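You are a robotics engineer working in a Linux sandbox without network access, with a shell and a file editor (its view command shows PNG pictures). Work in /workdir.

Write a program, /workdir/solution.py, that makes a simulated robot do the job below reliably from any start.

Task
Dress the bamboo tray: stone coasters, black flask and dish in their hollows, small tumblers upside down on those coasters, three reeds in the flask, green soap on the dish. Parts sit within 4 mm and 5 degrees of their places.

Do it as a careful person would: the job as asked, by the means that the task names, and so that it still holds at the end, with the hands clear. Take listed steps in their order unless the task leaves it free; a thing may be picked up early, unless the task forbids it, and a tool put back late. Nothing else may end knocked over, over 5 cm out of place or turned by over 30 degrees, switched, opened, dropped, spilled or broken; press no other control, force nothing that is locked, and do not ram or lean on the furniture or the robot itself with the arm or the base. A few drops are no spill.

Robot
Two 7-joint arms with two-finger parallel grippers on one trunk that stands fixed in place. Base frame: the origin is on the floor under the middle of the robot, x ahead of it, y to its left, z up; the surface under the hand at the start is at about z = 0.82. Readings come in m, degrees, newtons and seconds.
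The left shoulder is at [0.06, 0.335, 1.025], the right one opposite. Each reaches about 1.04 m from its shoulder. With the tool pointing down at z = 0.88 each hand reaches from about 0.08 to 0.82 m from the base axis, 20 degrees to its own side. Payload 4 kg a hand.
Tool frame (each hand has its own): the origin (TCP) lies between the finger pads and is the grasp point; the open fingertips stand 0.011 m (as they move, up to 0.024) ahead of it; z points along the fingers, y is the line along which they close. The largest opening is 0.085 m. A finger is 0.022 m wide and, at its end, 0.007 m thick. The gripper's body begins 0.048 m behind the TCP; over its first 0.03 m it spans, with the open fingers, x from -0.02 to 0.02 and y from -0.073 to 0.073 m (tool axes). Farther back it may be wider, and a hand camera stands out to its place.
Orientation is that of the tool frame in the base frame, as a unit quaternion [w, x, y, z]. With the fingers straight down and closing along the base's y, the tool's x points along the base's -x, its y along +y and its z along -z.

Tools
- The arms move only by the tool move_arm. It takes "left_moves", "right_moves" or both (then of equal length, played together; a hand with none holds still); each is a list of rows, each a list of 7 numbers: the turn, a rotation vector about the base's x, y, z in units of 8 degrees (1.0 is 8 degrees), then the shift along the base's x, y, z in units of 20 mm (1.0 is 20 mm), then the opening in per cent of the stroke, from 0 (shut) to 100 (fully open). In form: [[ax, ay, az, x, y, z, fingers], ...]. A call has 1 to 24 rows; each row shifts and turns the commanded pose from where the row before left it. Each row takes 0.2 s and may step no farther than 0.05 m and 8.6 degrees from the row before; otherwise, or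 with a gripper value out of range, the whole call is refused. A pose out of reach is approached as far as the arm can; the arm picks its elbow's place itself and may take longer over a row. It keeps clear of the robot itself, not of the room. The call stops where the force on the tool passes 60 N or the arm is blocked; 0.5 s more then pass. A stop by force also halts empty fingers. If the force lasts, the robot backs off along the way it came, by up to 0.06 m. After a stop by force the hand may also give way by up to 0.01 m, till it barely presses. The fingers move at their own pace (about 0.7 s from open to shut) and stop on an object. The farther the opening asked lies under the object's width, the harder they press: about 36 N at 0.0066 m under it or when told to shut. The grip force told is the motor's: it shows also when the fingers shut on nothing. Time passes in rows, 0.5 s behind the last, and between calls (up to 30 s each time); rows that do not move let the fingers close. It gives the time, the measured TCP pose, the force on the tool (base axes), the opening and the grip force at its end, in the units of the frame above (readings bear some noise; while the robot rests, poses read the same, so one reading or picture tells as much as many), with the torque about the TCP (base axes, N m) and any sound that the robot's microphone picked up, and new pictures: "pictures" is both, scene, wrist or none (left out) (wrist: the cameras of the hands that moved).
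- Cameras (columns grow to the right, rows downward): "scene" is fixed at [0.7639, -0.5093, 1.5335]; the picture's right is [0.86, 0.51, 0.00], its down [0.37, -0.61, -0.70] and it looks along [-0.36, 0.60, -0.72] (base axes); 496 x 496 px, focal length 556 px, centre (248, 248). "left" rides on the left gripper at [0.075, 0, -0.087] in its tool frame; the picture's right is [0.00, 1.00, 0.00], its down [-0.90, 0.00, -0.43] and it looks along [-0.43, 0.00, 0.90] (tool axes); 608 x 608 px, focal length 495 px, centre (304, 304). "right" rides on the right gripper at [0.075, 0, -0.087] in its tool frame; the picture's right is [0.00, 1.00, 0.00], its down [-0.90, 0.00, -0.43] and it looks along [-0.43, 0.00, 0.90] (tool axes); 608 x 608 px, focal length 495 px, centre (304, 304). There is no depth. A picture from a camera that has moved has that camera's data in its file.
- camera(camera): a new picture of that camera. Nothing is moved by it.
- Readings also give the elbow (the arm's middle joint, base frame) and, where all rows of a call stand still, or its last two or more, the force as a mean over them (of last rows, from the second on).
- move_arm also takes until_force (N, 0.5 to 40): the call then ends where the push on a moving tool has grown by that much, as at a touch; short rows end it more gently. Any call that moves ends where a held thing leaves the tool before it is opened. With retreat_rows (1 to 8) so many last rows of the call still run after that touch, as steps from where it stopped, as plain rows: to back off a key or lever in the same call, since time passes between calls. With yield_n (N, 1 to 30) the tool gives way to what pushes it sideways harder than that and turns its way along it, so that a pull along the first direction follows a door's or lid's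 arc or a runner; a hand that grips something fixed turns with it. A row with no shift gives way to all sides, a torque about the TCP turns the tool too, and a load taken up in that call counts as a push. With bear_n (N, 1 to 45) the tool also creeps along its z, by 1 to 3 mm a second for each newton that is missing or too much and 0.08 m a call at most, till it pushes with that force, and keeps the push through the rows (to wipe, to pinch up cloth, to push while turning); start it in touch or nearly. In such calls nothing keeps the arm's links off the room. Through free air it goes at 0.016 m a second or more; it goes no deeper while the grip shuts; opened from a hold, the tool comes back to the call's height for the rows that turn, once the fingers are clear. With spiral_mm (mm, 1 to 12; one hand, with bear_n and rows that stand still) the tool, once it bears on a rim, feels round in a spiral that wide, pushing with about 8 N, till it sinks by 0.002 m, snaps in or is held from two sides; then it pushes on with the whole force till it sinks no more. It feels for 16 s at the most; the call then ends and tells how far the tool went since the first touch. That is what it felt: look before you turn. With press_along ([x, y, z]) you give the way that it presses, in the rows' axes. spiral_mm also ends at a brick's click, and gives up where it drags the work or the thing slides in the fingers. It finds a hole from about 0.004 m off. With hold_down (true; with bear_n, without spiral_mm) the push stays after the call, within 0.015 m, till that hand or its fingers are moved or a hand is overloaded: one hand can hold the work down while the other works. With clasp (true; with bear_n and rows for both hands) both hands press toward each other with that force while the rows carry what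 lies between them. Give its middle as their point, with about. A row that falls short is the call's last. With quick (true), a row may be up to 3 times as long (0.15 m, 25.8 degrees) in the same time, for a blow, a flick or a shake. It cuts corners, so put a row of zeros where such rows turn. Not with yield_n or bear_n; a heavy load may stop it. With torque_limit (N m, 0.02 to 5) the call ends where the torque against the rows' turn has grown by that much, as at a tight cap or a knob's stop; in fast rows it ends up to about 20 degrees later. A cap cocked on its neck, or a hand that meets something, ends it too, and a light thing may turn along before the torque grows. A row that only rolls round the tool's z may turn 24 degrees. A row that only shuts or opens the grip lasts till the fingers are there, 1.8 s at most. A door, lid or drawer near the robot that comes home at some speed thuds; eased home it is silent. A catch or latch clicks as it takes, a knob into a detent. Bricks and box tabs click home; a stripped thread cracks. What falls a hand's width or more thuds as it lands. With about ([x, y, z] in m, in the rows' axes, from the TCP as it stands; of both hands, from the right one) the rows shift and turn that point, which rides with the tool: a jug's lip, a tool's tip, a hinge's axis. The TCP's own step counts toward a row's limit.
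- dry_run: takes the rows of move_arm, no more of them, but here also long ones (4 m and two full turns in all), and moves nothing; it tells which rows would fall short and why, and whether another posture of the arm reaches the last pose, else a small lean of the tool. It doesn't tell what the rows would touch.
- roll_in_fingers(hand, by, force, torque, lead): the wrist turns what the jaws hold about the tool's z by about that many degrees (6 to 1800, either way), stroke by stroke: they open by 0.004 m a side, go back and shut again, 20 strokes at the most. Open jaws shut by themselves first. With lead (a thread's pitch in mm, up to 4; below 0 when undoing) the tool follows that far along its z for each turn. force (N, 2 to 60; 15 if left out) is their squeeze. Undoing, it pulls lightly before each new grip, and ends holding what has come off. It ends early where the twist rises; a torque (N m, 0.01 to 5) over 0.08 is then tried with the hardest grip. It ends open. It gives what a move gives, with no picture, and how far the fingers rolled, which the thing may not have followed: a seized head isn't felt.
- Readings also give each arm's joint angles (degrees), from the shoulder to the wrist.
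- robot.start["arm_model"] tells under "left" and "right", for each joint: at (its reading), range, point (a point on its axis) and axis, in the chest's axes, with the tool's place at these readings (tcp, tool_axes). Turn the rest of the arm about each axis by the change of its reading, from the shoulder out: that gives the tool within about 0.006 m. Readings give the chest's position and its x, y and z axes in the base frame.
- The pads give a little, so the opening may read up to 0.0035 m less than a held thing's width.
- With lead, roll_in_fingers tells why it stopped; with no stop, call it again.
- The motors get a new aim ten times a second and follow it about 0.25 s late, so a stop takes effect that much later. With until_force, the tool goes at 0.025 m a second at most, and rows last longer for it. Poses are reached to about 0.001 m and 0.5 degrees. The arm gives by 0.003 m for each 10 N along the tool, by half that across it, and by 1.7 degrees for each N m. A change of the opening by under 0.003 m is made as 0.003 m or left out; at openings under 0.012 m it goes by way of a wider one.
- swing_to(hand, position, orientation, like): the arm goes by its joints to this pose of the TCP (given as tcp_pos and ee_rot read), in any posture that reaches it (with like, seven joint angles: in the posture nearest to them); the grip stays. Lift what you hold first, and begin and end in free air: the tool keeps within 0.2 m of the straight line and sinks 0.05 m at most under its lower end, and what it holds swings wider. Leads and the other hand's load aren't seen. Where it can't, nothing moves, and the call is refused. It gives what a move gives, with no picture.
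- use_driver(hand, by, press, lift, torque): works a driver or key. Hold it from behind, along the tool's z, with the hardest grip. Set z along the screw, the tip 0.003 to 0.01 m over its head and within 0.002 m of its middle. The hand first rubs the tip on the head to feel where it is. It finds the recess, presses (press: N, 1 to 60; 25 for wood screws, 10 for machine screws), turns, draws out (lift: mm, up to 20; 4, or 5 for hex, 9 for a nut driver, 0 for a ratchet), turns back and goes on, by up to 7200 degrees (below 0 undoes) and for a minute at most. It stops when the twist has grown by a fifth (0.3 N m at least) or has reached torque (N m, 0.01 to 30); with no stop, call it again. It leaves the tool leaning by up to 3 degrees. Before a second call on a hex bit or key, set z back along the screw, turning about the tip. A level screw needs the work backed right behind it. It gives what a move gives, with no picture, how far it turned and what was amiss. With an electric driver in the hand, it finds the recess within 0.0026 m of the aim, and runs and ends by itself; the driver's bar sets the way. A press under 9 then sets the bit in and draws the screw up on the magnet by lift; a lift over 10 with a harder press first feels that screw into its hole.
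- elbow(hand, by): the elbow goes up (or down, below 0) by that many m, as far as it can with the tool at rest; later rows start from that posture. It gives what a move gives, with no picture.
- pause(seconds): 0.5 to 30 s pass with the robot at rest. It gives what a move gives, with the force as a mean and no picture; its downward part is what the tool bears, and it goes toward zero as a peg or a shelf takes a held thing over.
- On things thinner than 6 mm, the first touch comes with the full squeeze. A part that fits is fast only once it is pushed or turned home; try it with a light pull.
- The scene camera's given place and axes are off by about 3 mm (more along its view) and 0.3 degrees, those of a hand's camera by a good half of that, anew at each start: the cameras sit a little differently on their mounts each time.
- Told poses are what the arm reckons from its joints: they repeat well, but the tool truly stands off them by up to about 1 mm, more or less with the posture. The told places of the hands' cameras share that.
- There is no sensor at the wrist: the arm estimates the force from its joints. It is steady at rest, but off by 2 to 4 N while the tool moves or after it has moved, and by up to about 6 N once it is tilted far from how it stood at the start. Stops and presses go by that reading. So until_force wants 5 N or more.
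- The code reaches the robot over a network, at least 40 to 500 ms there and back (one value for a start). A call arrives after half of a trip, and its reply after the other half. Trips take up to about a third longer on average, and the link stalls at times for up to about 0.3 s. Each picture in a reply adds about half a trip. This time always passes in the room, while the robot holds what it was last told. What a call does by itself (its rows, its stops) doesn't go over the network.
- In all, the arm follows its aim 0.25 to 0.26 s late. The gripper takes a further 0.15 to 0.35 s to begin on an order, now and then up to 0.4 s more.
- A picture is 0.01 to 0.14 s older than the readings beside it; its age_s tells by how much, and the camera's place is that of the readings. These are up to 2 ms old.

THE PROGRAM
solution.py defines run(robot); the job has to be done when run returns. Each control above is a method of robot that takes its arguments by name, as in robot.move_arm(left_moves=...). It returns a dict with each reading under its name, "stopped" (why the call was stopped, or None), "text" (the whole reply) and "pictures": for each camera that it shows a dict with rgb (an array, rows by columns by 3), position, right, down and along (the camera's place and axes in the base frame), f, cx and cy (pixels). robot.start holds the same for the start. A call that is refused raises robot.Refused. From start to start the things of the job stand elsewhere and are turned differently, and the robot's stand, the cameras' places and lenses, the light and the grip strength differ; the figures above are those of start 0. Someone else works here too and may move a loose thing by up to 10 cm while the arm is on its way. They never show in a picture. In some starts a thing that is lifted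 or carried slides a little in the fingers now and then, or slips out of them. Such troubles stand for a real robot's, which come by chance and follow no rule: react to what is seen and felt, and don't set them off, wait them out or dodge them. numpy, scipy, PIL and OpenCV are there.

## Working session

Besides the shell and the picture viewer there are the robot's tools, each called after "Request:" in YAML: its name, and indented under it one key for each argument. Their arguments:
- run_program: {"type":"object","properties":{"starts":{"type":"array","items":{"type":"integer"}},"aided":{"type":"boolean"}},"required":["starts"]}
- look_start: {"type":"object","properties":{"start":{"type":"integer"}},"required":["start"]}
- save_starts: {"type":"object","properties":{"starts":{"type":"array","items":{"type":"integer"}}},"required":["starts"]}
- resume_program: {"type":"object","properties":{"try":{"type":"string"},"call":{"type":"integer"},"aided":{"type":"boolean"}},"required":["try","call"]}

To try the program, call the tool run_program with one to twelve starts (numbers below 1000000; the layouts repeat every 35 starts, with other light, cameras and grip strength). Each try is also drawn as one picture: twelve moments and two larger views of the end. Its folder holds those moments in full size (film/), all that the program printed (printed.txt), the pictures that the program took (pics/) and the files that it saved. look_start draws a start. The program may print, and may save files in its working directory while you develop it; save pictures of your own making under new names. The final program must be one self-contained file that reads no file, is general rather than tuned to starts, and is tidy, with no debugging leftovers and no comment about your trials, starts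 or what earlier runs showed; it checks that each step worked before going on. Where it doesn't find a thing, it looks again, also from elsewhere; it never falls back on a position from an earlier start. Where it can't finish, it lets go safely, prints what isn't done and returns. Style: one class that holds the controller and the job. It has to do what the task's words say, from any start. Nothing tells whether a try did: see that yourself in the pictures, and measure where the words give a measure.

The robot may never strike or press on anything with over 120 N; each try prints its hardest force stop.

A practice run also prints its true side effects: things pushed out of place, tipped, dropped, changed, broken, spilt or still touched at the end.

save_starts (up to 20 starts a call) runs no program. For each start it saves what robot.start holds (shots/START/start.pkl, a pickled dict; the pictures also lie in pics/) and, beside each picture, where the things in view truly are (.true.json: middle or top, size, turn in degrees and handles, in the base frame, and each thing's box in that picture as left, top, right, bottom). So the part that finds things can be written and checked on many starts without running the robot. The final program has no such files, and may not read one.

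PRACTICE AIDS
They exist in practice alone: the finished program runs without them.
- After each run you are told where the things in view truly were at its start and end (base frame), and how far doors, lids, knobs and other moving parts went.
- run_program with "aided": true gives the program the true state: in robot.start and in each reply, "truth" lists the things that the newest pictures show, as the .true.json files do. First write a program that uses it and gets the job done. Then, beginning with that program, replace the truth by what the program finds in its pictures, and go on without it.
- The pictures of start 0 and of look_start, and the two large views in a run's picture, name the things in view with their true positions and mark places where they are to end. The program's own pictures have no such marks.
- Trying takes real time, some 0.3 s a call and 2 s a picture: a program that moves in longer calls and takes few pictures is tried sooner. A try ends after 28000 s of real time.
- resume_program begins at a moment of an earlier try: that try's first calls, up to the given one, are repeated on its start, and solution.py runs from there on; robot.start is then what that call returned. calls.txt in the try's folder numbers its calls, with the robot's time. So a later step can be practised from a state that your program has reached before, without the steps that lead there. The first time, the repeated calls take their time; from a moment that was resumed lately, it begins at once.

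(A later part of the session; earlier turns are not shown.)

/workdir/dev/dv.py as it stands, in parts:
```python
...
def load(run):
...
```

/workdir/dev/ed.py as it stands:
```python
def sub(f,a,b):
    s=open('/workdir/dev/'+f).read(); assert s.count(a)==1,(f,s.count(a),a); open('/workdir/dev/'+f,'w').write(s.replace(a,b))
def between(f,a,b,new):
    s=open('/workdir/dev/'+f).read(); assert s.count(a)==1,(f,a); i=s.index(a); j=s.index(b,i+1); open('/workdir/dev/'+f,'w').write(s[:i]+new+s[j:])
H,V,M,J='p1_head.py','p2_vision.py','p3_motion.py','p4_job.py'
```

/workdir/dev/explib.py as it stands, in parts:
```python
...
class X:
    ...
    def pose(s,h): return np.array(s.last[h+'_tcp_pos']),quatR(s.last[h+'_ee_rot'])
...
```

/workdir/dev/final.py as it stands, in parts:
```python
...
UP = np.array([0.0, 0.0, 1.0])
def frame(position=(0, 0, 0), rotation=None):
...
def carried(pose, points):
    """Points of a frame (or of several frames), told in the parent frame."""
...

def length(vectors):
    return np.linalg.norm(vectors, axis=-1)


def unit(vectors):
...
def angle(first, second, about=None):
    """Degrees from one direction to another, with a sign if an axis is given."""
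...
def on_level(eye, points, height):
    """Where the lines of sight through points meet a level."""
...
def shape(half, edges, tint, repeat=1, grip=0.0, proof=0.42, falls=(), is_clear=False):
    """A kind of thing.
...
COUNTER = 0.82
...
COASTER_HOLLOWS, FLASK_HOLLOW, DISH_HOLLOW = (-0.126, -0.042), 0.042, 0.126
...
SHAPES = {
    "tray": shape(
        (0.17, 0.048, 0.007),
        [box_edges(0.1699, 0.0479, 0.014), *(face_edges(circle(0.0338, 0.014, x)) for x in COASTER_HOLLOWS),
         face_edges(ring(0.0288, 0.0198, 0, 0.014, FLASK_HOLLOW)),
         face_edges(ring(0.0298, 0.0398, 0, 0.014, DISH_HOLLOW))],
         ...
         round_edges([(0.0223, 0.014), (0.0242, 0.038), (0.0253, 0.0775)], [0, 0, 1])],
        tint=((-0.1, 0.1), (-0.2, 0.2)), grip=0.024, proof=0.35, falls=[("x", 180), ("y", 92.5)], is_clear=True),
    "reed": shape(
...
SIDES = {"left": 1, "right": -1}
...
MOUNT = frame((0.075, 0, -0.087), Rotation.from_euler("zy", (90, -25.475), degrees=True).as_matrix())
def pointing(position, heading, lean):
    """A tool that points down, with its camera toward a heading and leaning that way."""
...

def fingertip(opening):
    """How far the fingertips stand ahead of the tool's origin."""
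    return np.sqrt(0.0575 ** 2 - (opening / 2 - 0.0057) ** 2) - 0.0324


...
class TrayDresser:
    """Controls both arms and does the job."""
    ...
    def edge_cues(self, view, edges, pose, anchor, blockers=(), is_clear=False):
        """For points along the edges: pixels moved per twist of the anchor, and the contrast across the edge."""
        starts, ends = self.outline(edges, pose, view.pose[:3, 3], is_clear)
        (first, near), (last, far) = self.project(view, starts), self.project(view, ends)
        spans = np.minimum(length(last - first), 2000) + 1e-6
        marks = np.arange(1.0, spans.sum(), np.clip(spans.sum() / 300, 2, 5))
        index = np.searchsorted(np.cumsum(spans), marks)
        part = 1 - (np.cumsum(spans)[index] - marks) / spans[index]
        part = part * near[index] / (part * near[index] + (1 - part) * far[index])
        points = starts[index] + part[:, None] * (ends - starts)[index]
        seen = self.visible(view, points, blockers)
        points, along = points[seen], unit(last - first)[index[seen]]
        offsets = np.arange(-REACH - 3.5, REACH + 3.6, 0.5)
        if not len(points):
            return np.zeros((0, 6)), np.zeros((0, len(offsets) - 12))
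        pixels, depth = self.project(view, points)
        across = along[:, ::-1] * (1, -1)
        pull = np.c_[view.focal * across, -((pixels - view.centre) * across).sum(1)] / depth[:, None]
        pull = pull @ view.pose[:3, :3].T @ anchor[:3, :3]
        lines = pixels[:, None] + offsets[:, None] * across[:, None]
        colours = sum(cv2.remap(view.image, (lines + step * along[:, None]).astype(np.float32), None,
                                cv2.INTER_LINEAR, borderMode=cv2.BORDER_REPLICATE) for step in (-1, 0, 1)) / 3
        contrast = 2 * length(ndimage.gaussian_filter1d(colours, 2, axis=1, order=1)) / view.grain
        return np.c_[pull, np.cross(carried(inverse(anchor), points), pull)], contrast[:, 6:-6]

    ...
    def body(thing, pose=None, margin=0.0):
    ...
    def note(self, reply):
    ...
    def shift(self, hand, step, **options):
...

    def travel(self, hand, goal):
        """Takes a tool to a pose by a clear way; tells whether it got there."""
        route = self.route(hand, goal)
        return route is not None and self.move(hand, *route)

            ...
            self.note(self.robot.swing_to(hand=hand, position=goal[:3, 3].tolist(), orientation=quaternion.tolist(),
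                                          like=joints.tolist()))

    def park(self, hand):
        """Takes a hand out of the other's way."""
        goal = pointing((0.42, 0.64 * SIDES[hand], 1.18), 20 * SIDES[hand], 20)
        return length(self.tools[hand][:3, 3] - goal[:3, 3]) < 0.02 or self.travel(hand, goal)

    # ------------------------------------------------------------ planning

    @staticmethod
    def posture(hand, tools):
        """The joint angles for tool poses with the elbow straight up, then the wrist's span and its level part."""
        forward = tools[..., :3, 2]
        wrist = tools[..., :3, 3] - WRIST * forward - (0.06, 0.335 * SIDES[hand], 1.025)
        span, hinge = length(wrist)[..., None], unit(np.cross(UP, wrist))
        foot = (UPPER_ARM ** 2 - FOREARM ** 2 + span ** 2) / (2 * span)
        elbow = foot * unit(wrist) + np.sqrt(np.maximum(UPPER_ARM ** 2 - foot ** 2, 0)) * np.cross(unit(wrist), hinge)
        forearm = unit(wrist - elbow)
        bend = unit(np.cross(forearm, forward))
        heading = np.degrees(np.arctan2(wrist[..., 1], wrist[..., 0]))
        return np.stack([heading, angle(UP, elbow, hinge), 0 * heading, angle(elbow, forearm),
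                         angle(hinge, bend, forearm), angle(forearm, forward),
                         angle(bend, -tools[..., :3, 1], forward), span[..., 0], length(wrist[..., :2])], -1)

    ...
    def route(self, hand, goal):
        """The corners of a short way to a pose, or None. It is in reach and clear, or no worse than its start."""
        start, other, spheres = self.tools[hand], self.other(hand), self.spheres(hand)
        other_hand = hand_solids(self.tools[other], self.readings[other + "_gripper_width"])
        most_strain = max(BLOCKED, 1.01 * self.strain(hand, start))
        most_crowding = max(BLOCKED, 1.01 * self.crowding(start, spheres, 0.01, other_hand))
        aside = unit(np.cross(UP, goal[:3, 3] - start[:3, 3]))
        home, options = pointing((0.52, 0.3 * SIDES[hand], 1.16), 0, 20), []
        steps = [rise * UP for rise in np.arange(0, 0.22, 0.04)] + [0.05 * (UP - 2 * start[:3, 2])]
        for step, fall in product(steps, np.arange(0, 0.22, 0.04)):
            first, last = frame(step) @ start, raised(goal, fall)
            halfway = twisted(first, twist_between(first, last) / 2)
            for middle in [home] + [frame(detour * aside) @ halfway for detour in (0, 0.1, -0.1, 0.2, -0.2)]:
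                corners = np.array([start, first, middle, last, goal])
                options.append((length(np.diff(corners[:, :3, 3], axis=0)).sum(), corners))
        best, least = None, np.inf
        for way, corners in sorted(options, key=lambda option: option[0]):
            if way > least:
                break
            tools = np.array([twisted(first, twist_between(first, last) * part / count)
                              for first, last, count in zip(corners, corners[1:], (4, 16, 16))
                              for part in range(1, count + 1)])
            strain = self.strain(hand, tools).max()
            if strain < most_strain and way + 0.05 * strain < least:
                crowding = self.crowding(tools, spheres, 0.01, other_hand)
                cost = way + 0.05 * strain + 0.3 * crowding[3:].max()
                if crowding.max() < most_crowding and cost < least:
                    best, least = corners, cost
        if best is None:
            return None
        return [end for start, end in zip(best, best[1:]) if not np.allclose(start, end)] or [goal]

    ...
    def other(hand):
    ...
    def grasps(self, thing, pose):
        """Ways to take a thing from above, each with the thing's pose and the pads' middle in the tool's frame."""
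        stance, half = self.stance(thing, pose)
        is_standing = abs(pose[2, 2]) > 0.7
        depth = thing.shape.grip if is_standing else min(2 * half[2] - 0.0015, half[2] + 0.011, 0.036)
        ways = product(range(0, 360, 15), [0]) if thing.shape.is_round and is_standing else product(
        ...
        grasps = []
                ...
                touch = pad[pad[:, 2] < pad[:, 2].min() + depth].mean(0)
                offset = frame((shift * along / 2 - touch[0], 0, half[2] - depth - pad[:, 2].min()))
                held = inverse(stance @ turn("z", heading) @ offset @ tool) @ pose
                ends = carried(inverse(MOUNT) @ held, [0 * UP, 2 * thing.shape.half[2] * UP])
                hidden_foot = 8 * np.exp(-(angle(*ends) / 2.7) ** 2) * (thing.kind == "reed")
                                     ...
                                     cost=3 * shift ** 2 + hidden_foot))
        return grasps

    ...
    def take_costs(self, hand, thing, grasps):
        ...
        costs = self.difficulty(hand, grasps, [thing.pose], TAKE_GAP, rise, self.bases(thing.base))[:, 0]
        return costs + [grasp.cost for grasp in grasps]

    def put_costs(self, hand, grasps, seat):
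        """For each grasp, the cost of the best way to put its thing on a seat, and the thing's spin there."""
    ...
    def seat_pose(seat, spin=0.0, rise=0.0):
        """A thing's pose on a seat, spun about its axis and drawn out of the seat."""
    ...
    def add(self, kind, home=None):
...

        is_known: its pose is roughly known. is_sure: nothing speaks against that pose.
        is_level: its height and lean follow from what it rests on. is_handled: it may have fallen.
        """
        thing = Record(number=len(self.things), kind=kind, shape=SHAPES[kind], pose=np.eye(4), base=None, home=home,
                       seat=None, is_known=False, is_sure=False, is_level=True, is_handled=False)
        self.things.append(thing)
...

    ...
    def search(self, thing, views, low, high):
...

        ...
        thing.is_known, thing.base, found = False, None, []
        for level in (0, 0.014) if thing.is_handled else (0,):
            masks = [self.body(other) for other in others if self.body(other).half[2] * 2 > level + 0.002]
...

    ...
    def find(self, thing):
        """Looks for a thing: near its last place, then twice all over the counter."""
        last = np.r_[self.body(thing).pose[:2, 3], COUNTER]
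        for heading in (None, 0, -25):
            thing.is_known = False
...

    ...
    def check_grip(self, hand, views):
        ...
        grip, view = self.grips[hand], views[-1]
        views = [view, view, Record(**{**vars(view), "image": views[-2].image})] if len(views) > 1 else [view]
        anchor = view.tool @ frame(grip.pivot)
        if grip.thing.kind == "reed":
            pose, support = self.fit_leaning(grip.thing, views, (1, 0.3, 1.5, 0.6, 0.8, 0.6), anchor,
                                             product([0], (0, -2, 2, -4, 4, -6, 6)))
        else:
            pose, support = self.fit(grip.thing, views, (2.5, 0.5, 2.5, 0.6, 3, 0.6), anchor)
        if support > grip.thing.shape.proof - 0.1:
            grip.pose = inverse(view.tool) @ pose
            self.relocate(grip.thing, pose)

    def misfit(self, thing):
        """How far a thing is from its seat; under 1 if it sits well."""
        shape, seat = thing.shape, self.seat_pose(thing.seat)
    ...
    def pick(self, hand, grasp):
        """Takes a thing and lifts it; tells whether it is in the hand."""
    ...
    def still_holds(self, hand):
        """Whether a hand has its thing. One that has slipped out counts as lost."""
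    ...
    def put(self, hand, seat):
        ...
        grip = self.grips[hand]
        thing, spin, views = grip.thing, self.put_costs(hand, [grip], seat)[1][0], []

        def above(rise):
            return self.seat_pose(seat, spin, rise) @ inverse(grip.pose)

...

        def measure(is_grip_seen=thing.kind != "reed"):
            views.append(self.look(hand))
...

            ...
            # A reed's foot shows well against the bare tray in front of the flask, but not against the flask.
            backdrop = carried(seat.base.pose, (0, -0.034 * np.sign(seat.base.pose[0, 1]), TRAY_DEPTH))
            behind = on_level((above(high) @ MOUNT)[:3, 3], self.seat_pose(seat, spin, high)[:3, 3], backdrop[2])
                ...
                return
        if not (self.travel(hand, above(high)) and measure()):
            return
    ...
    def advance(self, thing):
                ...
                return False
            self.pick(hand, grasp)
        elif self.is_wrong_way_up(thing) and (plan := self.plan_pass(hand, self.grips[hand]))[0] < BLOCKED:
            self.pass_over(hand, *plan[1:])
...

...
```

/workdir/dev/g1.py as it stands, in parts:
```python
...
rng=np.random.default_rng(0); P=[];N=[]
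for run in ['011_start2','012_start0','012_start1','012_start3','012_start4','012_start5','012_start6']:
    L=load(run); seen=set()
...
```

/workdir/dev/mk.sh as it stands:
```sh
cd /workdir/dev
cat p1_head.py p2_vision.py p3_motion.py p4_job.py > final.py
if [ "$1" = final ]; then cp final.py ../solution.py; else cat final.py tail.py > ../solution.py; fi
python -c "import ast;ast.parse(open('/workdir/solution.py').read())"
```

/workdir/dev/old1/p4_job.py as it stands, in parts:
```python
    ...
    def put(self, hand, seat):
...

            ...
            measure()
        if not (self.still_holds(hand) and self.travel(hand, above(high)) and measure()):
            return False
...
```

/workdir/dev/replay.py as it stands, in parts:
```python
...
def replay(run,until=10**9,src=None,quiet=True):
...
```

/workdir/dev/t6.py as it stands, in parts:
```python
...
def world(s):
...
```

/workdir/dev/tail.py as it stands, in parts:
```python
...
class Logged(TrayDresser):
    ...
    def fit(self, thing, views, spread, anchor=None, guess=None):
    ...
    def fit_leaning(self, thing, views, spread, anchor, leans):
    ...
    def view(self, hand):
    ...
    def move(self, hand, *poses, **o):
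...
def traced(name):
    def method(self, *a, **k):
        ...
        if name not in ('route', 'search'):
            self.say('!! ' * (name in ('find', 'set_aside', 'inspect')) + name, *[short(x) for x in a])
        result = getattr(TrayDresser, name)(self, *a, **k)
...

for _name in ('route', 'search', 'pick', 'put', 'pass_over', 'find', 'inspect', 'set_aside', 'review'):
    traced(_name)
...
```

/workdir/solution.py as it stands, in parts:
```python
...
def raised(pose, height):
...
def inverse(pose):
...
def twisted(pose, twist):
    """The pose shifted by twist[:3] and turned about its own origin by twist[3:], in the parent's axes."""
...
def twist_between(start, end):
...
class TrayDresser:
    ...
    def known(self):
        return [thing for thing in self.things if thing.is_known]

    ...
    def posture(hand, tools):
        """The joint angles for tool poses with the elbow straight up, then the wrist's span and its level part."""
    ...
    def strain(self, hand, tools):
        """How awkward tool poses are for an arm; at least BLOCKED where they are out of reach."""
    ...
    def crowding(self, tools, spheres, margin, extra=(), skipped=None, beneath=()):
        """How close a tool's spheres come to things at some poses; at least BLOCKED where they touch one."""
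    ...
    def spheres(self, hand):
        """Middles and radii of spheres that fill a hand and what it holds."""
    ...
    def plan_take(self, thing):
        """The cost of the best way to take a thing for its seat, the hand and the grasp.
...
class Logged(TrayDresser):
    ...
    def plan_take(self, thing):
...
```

```bash
cd /workdir/dev && cp ../solution.py ../runs/012_start1/solution.py; for s in 0 3 4 5 6; do cp ../solution.py ../runs/012_start$s/solution.py; done; cat > x.py <<'E'
from replay import *
import time; t0=time.time()
d,G=replay('012_start1',108); print(time.time()-t0)
np.set_printoptions(precision=2,suppress=True,linewidth=200)
pickle.dump(([{k:v for k,v in vars(t).items() if k in('kind','pose','is_known')} for t in d.things],d.tools),open('/tmp/w.pkl','wb'))
th=[t for t in d.things if t.kind=='tumbler' and abs(t.pose[1,3]-.1)<.01][0]
c,h,g=d.plan_take(th); goal=G.raised(th.pose@G.inverse(g.pose),.06); start=d.tools[h]
print(h,start[:3,3],d.posture(h,start),d.strain(h,start)); print(goal[:3,3],d.posture(h,goal),d.strain(h,goal))
print(d.tools['left'][:3,3])
for t in (start,goal): print(np.degrees(np.arctan2(t[1,0],t[0,0])),np.degrees(np.arctan2(t[2,0],-t[2,2])),d.crowding(t,d.spheres(h),.01))
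for a in np.linspace(0,1,9):
    t=G.twisted(G.raised(start,.08),G.twist_between(G.raised(start,.08),goal)*a); print(d.posture(h,t),d.strain(h,t),d.crowding(t,d.spheres(h),.01))
E
python x.py
```

```text
62.482239723205566
right [ 0.77 -0.18  0.94] [ -3.21  68.71  -0.    21.22  39.72  91.06 -90.82   0.72   0.71] 1.0550228183968378
[0.59 0.1  0.96] [ 33.68  46.52   0.    55.06  13.05  65.33 -45.71   0.65   0.61] 0.0
[0.42 0.64 1.18]
87.92069381601593 39.73424244444043 2.0162628312665056
75.29093751235078 18.000000000147267 0.050658349895799336
[ -3.21  71.73  -0.     0.    41.4  104.94 -78.9    0.74   0.71] 2368.4292659141997 0.12969130167334506
[  0.54  60.55   0.    24.43  36.97  91.96 -83.49   0.72   0.68] 0.8723909513982463 0.42950044761751904
[  4.62  54.39   0.    37.43  34.1   83.55 -82.64   0.7    0.66] 0.30241141540220046 0.36018627425718003
[  9.01  50.43   0.    45.57  31.32  77.29 -79.32   0.68   0.64] 0.06502958997795137 0.15528252092132638
[ 13.67  47.77   0.    51.05  28.29  72.38 -74.44   0.66   0.62] 0.02085815524664119 0.04818458116984536
[ 18.56  46.12   0.    54.54  24.89  68.68 -68.36   0.66   0.61] 0.006980948030035655 0.005653422352570693
[ 23.58  45.38   0.    56.32  21.13  66.21 -61.33   0.65   0.61] 0.00017592167488310347 0.005457065751072789
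[ 28.65  45.52   0.    56.49  17.11  65.07 -53.66   0.65   0.61] 0.0 0.027756318391373668
[ 33.68  46.52   0.    55.06  13.05  65.33 -45.71   0.65   0.61] 0.0 0.05065834989579932
```

```bash
cd /workdir/runs && awk '$1>=469' 012_start5/dev.log | grep -v 'TEXT\|fit stand\|fit flask\|fit tumb\|fit soap\|fit dish\|misfit\|  put \|[0-9] put \|ended holding' | cut -c1-135 | uniq -f2 -w 28 | sed -n '1,75p'
```

```text
469 994.2    fit reed 0.66 [ 0.8 -0.1 -0.1] [-0.   0.  -0.1] tilt 90.0 E[-0.6  0.5 -0.1] T90
469 994.2 plan reed right cost 5.9 w 6 at [ 366.  -353.1  823. ] az 42 lean -25
469 994.2 pick right reed
473 1009.5    fit reed 0.66 [ 2.9 -0.4 -0. ] [ 0.  -0.   0.1] tilt 90.0 E[ 2.3  0.2 -0. ] T90
475 1012.6    fit reed 0.79 [-2.5  0.9 -0.5] [ 0. -0. -0.] tilt 90.0 E[-0.2  1.1 -0.5] T90
477 1016.0    feel True [ 0.2  0.1 -0.2] F [1.2, -0.9, 1.8]
478 1018.2    fingers right -6.0 -> 0.0 23.2 [2.9, 0.1, 8.5]
479 1020.9    fingers right 22.0 -> 0.0221 0.0 [1.9, -1.0, 1.2]
480 1023.3 !! pick -> False
480 1023.3 !! inspect reed
482 1027.0    fit reed 0.67 [ 4.1 -3.4 -0.1] [-0.   0.   0.8] tilt 90.0 E[-1.1  3.7 -0.1] T90
482 1027.0 plan reed right cost 6.1 w 6 at [ 371.4 -356.9  823. ] az 43 lean -25
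482 1027.0 pick right reed
484 1031.0    fit reed 0.70 [ 3.8 -3.7 -0. ] [-0.   0.   0.1] tilt 90.0 E[ 2.8 -0.  -0. ] T90
486 1034.1    fit reed 0.77 [-2.3  1.2 -0.4] [ 0.  -0.  -0.3] tilt 90.0 E[ 0.4  1.2 -0.4] T90
488 1037.5    feel True [-0.4  0.1 -0.5] F [2.7, -0.5, 1.2]
489 1039.7    fingers right -6.0 -> 0.0058 31.0 [2.9, -0.2, 1.5]
491 1046.0 !! move right False miss [-47.6 -74.9  -8.7] [ 6.6 39.7 31.6] q [175.1 -56.2  88.   92.8  81.5 117.3 -96.9] model [ 52.   49
500 1055.9 !! set_aside right
502 1064.7    fit reed* 0.84 [-1.1 -0.   1.5] [-0.1 -0.  -0.2] tilt 0.3 E[-0.1  2.2 -0.4] T180
504 1067.8    fit reed* 0.85 [-0.1  0.   0.5] [-0.  -0.1 -0. ] tilt 0.3 E[-0.3  2.  -1.2] T180
506 1070.9    fit reed* 0.85 [-0.1 -0.   0.2] [ 0.  -0.1  0. ] tilt 0.6 E[-0.5  2.4 -1.5] T180
508 1078.4    feel True [ 0.3 -0.2 -0.5] F [0.6, 0.3, 3.0]
509 1080.6    fingers right 14.0 -> 0.0141 0.0 [0.7, 0.3, 3.1]
510 1082.5 !! find reed
514 1090.9    fit reed 0.09 [ 0. -0.  0.] [0.1 0.2 0. ] tilt 0.2 E[ 36.8 -34.5  88. ] T90
514 1090.9 !! confirm failed reed views 2 tint True
514 1090.9    fit reed 0.20 [ 0.1 -0.1  0. ] [ 0.  0. -0.] tilt 6.5 E[-0.1 41.6 -0.2] T7
514 1090.9 !! confirm failed reed views 2 tint True
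514 1090.9 !! search reed True [ 518.7 -507.1  823. ] tilt 90 E[0.6 2.9 0. ] T90
514 1090.9 !! inspect reed
516 1103.1    fit reed 0.67 [-0.1 -0.6 -0. ] [-0.   0.   0.1] tilt 90.0 E[ 0.5  2.3 -0. ] T90
516 1103.1 plan reed right cost 6.0 w 6 at [ 518.9 -507.7  823. ] az 88 lean -25
516 1103.1 pick right reed
518 1109.1    fit reed 0.64 [ 3.1 -0.3  0. ] [-0.  -0.   0.2] tilt 90.0 E[3.6 1.9 0. ] T90
520 1112.2    fit reed 0.71 [-3.5  0.7 -0.3] [ 0.  -0.  -0.3] tilt 90.0 E[ 0.1  2.7 -0.3] T90
522 1115.6    feel True [ 0.5  0.7 -0. ] F [1.4, 0.1, 3.1]
523 1118.2    fingers right -6.0 -> 0.0 22.8 [2.9, 0.7, 5.7]
524 1120.8    fingers right 22.0 -> 0.0221 0.1 [2.3, 0.4, 0.6]
525 1123.3 !! pick -> False
525 1123.3 !! inspect reed
527 1129.0    fit reed 0.60 [ 8.1 -1.7  0. ] [-0.  0. -0.] tilt 90.0 E[-2.8  1.   0. ] T90
527 1129.0 plan reed right cost 6.0 w 6 at [ 526.4 -508.9  823. ] az 88 lean -25
527 1129.0 pick right reed
529 1135.1    fit reed 0.85 [ 2.6  1.1 -0.1] [ 0.   0.  -0.2] tilt 90.0 E[-0.1  2.1 -0.1] T90
531 1138.2    fit reed 0.77 [ 0.4  0.8 -0.3] [ 0.  -0.   0.1] tilt 90.0 E[ 0.2  2.8 -0.3] T90
533 1141.5    feel True [-0.  -0.4 -0. ] F [2.4, -0.9, 2.1]
534 1143.8    fingers right -6.0 -> 0.0061 31.8 [1.9, 0.0, 2.4]
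536 1150.9 !! move right False miss [ -3.  -61.1 -15.6] [-9.8 19.8 17.5] q [ 175.3  -52.1   95.5  115.8   99.5  106.2 -102.4] model [ 5
545 1160.5 !! set_aside right
546 1164.1 !! move right False miss [ 75.3  70.7 -17.4] [-7.4 24.4 64.1] q [ 175.3  -57.3   90.3  115.8  102.2  113.4 -102.2] model [ 4
549 1167.9    feel False [ 0.4 -2.3 69. ] F [2.4, 0.4, 3.3]
550 1170.1    fingers right 14.0 -> 0.0141 0.0 [2.4, 0.3, 3.2]
551 1172.0 review 
552 1173.9 !! move right False miss [ -5.8 -44.5   3.7] [-6.6 -7.  -1.9] q [175.5 -44.5  90.6  86.5  80.2  94.  -80.9] model [ 40.9  23
554 1177.2    fit reed 0.81 [-0.  -0.1 -0.1] [-0.1  0.1  0. ] tilt 7.1 E[ 0.3  1.2 -0.4] T7
554 1177.2 !! find reed
558 1186.3    fit reed 0.14 [-0.1 -0.1  0. ] [0.  2.3 0. ] tilt 2.3 E[ 36.8 -98.8  88. ] T90
558 1186.3 !! confirm failed reed views 2 tint True
558 1186.3    fit reed 0.32 [ 0.1 -0.1 -0. ] [ 2.6  0.  -0. ] tilt 2.6 E[-0.4 20.1 -0. ] T7
558 1186.3 !! confirm failed reed views 2 tint True
558 1186.3 !! search reed True [ 484.3 -136.9  823. ] tilt 90 E[-0.6  2.1 -0. ] T90
558 1186.3 !! inspect reed
560 1196.6    fit reed 0.62 [ 0.  -0.3 -0.1] [-0.   0.  -0.5] tilt 90.0 E[-0.6  1.8 -0.1] T90
560 1196.6 plan reed right cost 10.4 w 6 at [ 485.  -137.2  823. ] az -90 lean -15
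560 1196.6 pick right reed
562 1201.4    fit reed 0.63 [ 0.5 -0.9 -0.1] [-0.   0.   0.5] tilt 90.0 E[-0.1  0.9 -0.1] T90
564 1204.6    fit reed 0.80 [-0.1 -0.1 -0.2] [ 0.  -0.  -0.1] tilt 90.0 E[-0.1  0.8 -0.2] T90
566 1208.0    feel True [-0.1 -0.9 -0.3] F [2.1, 0.2, 2.6]
567 1210.4    fingers right -6.0 -> 0.0058 30.7 [2.2, 0.1, 2.6]
569 1216.1 !! move right False miss [-23.7 -45.8 -24.1] [ 34.   19.8 -19.5] q [ 175.2  -54.7   92.5  104.7   84.4  107.3 -152.5] model 
579 1226.8 !! set_aside right
580 1231.5 !! move right False miss [ 52.2  49.9 -20. ] [37.4  3.2 26.2] q [ 175.   -55.8   91.3  105.7   86.6  110.  -153. ] model [ 5
583 1235.3    feel False [ 0.5 -2.3 55.7] F [2.2, 0.1, 3.7]
584 1237.5    fingers right 14.0 -> 0.0141 0.0 [1.6, -0.3, 3.2]
```

```bash
cd /workdir/dev && mkdir -p old2 && cp p?_*.py tail.py old2/ && cat > x.py <<'E'
from ed import *
# glass
sub(H,'grip=0.024, proof=0.35, falls=[("x", 180), ("y", 92.5)], is_clear=True','grip=0.024, proof=0.37, falls=[("x", 180), ("y", 88.5)], is_clear=True')
sub(V,'''        contrast = 2 * length(ndimage.gaussian_filter1d(colours, 2, axis=1, order=1)) / view.grain
''','''        contrast = length(ndimage.gaussian_filter1d(colours, 2, axis=1, order=1)) * (3.3 if is_clear else 2) / view.grain
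''')
sub(H,'''def length(vectors):''','''def way_between(start, end, count):
    """Evenly spaced poses after one pose and up to another."""
    twists = np.outer(np.arange(1, count + 1) / count, twist_between(start, end))
    poses = np.tile(start, (count, 1, 1))
    poses[:, :3, 3] += twists[:, :3]
    poses[:, :3, :3] = Rotation.from_rotvec(twists[:, 3:]).as_matrix() @ start[:3, :3]
    return poses


def length(vectors):''')
sub(H,'''def fingertip(opening):''','''def shoulder(hand):
    return np.array([0.06, 0.335 * SIDES[hand], 1.025])


def parked(hand):
    """A tool's pose out of the other's way."""
    return pointing((0.42, 0.64 * SIDES[hand], 1.18), 20 * SIDES[hand], 20)


def fingertip(opening):''')
sub(M,'- (0.06, 0.335 * SIDES[hand], 1.025)','- shoulder(hand)')
between(M,'    def travel(self, hand, goal):','    # ------------------------------------------------------------ planning','''    def follow_route(self, hand, goal):
        route = self.route(hand, goal)
        return route is not None and self.move(hand, *route)

    def travel(self, hand, goal):
        """Takes a tool to a pose by a clear way, setting the arm's posture right if need be; tells whether it did."""
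        if not self.is_wound(hand):
            if self.follow_route(hand, goal):
                return True
            if self.readings["stopped"]:
                return False
        return self.unwind(hand) and self.follow_route(hand, goal)

    def is_wound(self, hand):
        """Whether an upper arm has come to lean backward, which drives the first joint toward its end."""
        return self.readings[hand + "_joint angles"][1] < min(self.posture(hand, self.tools[hand])[1], 0) - 12

    def unwind(self, hand):
        """Parks a hand in the posture that the plans reckon with; tells whether it could."""
        if not self.follow_route(hand, parked(hand)) and not self.readings["stopped"]:
            self.shift(hand, (parked(hand) - self.tools[hand])[2, 3] * UP)
        return not self.readings["stopped"] and self.tools[hand][2, 3] > 1.1 and self.swing(hand, parked(hand))

    def swing(self, hand, goal):
        """Takes a tool to a pose high up by the arm's joints, elbow up; tells whether it could."""
        side, quaternion = SIDES[hand], np.roll(Rotation.from_matrix(goal[:3, :3]).as_quat(), 1)
        joints = np.multiply(self.posture(hand, goal)[:7], (-side, 1, 1, 1, side, 1, side))
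        try:
            self.note(self.robot.swing_to(hand=hand, position=goal[:3, 3].tolist(), orientation=quaternion.tolist(),
                                          like=joints.tolist()))
        except self.robot.Refused:
            return False
        return not self.readings["stopped"]

    def park(self, hand):
        return length((self.tools[hand] - parked(hand))[:3, 3]) < 0.02 or self.travel(hand, parked(hand))

''')
between(M,'        steps = [rise * UP for rise in np.arange(0, 0.22, 0.04)]','            halfway = ','''
        def lifted(tool):
            inward = unit((shoulder(hand) - tool[:3, 3]) * (1, 1, 0))
            steps = [rise * UP for rise in np.arange(0, 0.22, 0.04)] + [0.05 * (UP - 2 * tool[:3, 2])]
            return [frame(step) @ tool for step in steps + [rise * (UP + inward) for rise in (0.06, 0.12)]]

        for first, last in product(lifted(start), lifted(goal)):
''')
between(M,'            tools = np.array([twisted(first, twist_between(first, last) * part / count)','            strain = ','''            tools = np.vstack([way_between(*leg) for leg in zip(corners, corners[1:], (4, 16, 16, 4))])
''')
sub(M,"cost = way + 0.05 * strain + 0.3 * crowding[3:].max()","cost = way + 0.05 * strain + 0.3 * crowding[3:-4].max()")
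# grasps
sub(M,'min(2 * half[2] - 0.0015, half[2] + 0.011, 0.036)','min(2 * half[2] - 0.0003, half[2] + 0.011, 0.036)')
sub(M,'''                offset = frame((shift * along / 2 - touch[0], 0, half[2] - depth - pad[:, 2].min()))
''','''                cost = 3 * shift ** 2
                if thing.kind == "tumbler" and is_standing:
                    # Pads that end off a round wall's middle would push it over as they part from it.
                    touch[0], cost = pad[pad[:, 2] < pad[:, 2].min() + 0.003, 0].mean(), (lean / 20) ** 2
                offset = frame((shift * along / 2 - touch[0], 0, half[2] - depth - pad[:, 2].min()))
''')
between(M,'                ends = carried(inverse(MOUNT) @ held','        return grasps','''                if thing.kind == "reed":
                    # Seen end on, a reed hides its own foot from the camera.
                    ends = carried(inverse(MOUNT) @ held, [0 * UP, 2 * thing.shape.half[2] * UP])
                    cost += 8 * np.exp(-(angle(*ends) / 2.7) ** 2)
                grasps.append(Record(thing=thing, width=width, pose=held, pivot=touch @ tool[:3, :3], cost=cost,
                                     misses=0))
''')
sub(M,'''        return costs + [grasp.cost for grasp in grasps]
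''','''        for missed in (grasp for missed_hand, grasp in thing.misses if missed_hand == hand):
            costs += [1 + 2 * (np.linalg.norm(grasp.pose - missed.pose) < 0.6) for grasp in grasps]
        return costs + [grasp.cost for grasp in grasps]
''')
sub(J,'''        is_level: its height and lean follow from what it rests on. is_handled: it may have fallen.
''','''        is_level: its height and lean follow from what it rests on. is_handled: it may have fallen.
        misses: the hands and grasps that have failed to take it where it is now.
''')
sub(J,'is_level=True, is_handled=False)','is_level=True, is_handled=False, misses=[])')
sub(J,'''            self.pick(hand, grasp)
''','''            thing.misses = [] if self.pick(hand, grasp) else thing.misses + [(hand, grasp)]
''')
sub(J,'''        last = np.r_[self.body(thing).pose[:2, 3], COUNTER]
''','''        last, thing.misses = np.r_[self.body(thing).pose[:2, 3], COUNTER], []
''')
sub(J,'for level in (0, 0.014) if thing.is_handled else (0,):','for level in (0, 0.014, 0.024) if thing.is_handled else (0,):')
between(J,'        views = [view, view, Record(**{**vars(view)','        if support > grip.thing.shape.proof - 0.1','''        anchor = view.tool @ frame(grip.pivot)
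        if grip.thing.kind == "reed":
            # A reed may be as bright as the tray, but it is never as yellow.
            blueness = 100 * (view.image[..., [2, 2, 2]] + 8) / (view.image[..., [0, 0, 0]] + 8)
            pose, support = self.fit_leaning(grip.thing, [view, Record(**{**vars(view), "image": blueness})],
                                             (1, 0.3, 1.5, 0.6, 0.8, 0.6), anchor,
                                             product([0], (0, -2, 2, -4, 4, -6, 6)))
        else:
            earlier = [Record(**{**vars(view), "image": other.image}) for other in views[-2:-1]]
            pose, support = self.fit(grip.thing, [view] + (earlier + [view]) * len(earlier),
                                     (2.5, 0.5, 2.5, 0.6, 3, 0.6), anchor)
''')
between(J,'        def above(rise):','        def measure(','''        nudge = frame(np.r_[0.001 * self.scatter[grip.misses, :2] * (grip.misses > 1), 0])
        grip.misses += 1

        def aim(rise):
            return nudge @ self.seat_pose(seat, spin, rise)

        def above(rise):
            return aim(rise) @ inverse(grip.pose)

        def way_to(rise):
            return (aim(rise) - thing.pose)[:3, 3]

''')
sub(J,'''put_costs(hand, [grip], seat)[1][0], []

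        nudge''','''put_costs(hand, [grip], seat)[1][0], []
        nudge''')
between(J,'            backdrop = carried(seat.base.pose','        if not (self.travel(hand, above(high)) and measure()):','''            tray = self.things[0].pose
            backdrop = carried(tray, (FLASK_HOLLOW, -0.034 * np.sign(tray[0, 1]), 2 * SHAPES["tray"].half[2]))
            behind = on_level((above(high) @ MOUNT)[:3, 3], aim(high)[:3, 3], backdrop[2])
            if self.travel(hand, frame(backdrop - behind) @ above(high)):
                measure(True)
''')
sub(J,'        if not (self.travel(hand, above(high)) and measure()):','        if not (self.still_holds(hand) and self.travel(hand, above(high)) and measure()):')
sub('tail.py',"'inspect', 'set_aside', 'review')","'inspect', 'set_aside', 'review', 'unwind')")
sub('tail.py',"name in ('find', 'set_aside', 'inspect')","name in ('find', 'set_aside', 'inspect', 'unwind')")
E
python x.py && sh mk.sh && cat > x2.py <<'E'
from dv import *
np.set_printoptions(precision=0)
L=load('012_start5')
for c,h in((58,'right'),(75,'right'),(130,'right')):
    D=TrayDresser(Record(start=L.calls[c][2])); s=SIDES[h]; print(L.calls[c][2][h+'_joint angles'],D.posture(h,D.tools[h])[:7]*(-s,1,1,1,s,1,s))
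for s in (0,1,3,4,5,6):
    L=load('012_start%d'%s); out={h:[] for h in SIDES}
    for i,c in enumerate(L.calls):
        D=TrayDresser(Record(start=c[2]))
        for h in SIDES:
            if D.is_wound(h): out[h].append(i)
    print(s,{h:(len(x),x[:4]) for h,x in out.items()})
from t6 import world
T,tools=pickle.load(open('/tmp/w.pkl','rb')); D=world(1)
for th,t in zip(D.things,T): th.pose=t['pose']; th.shape=SHAPES[t['kind']]; th.kind=t['kind']
D.tools=tools; t0=time.time(); print([p[:3,3]*100 for p in D.route('right',pointing((.59,.1,.96),75,18))],time.time()-t0)
E
python x2.py; python t6.py 0 1 2 20
```

```text
[6.7, 36.3, 3.5, 75.7, 16.9, 64.4, -82.3] [  5.  36.   0.  76.  19.  65. -84.]
[23.4, 20.0, -1.7, 104.9, 19.8, 62.6, -119.4] [  26.   20.    0.  105.   19.   63. -120.]
[22.5, 44.1, -5.4, 52.5, -10.2, 71.7, 51.3] [ 25.  44.   0.  52. -14.  72.  53.]
0 {'left': (0, []), 'right': (0, [])}
1 {'left': (153, [163, 164, 165, 166]), 'right': (154, [444, 445, 446, 447])}
3 {'left': (0, []), 'right': (1, [251])}
4 {'left': (0, []), 'right': (0, [])}
5 {'left': (26, [447, 448, 449, 450]), 'right': (579, [152, 153, 154, 155])}
6 {'left': (0, []), 'right': (0, [])}
[array([74., -0., 98.]), array([ 54.,   6., 102.]), array([59., 10., 96.])] 1.1089677810668945
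0 0.63 c:L0.1/18 c:R0.1/18 f:R0.0/18 d:R2.9/10 t:L2.4/25* t:R0.8/10* r:L0.1/18 r:L0.6/32 r:R0.5/30 s:L0.3/25 6s
1 0.77 c:L5.5/18 c:R1.3/25 f:L2.6/40* d:R10.0/50* t:R2.3/18* t:L2.7/25* r:R1.2/25 r:L3.7/56 r:R1.3/27 s:R0.3/25 3s
2 0.80 c:R1.0/32 c:L2.1/40 f:R1.1/25 d:R2.9/32* t:L1.5/18* t:L2.4/18* r:L2.4/50 r:R2.3/19 r:L3.5/44 s:L0.4/32 3s
20 0.79 c:L0.2/18 c:L0.1/25 f:L0.3/25 d:R3.6/18* t:R2.0/18* t:R3.6/18* r:L2.5/50 r:L2.5/31 r:L3.5/50 s:R0.3/25 3s
```

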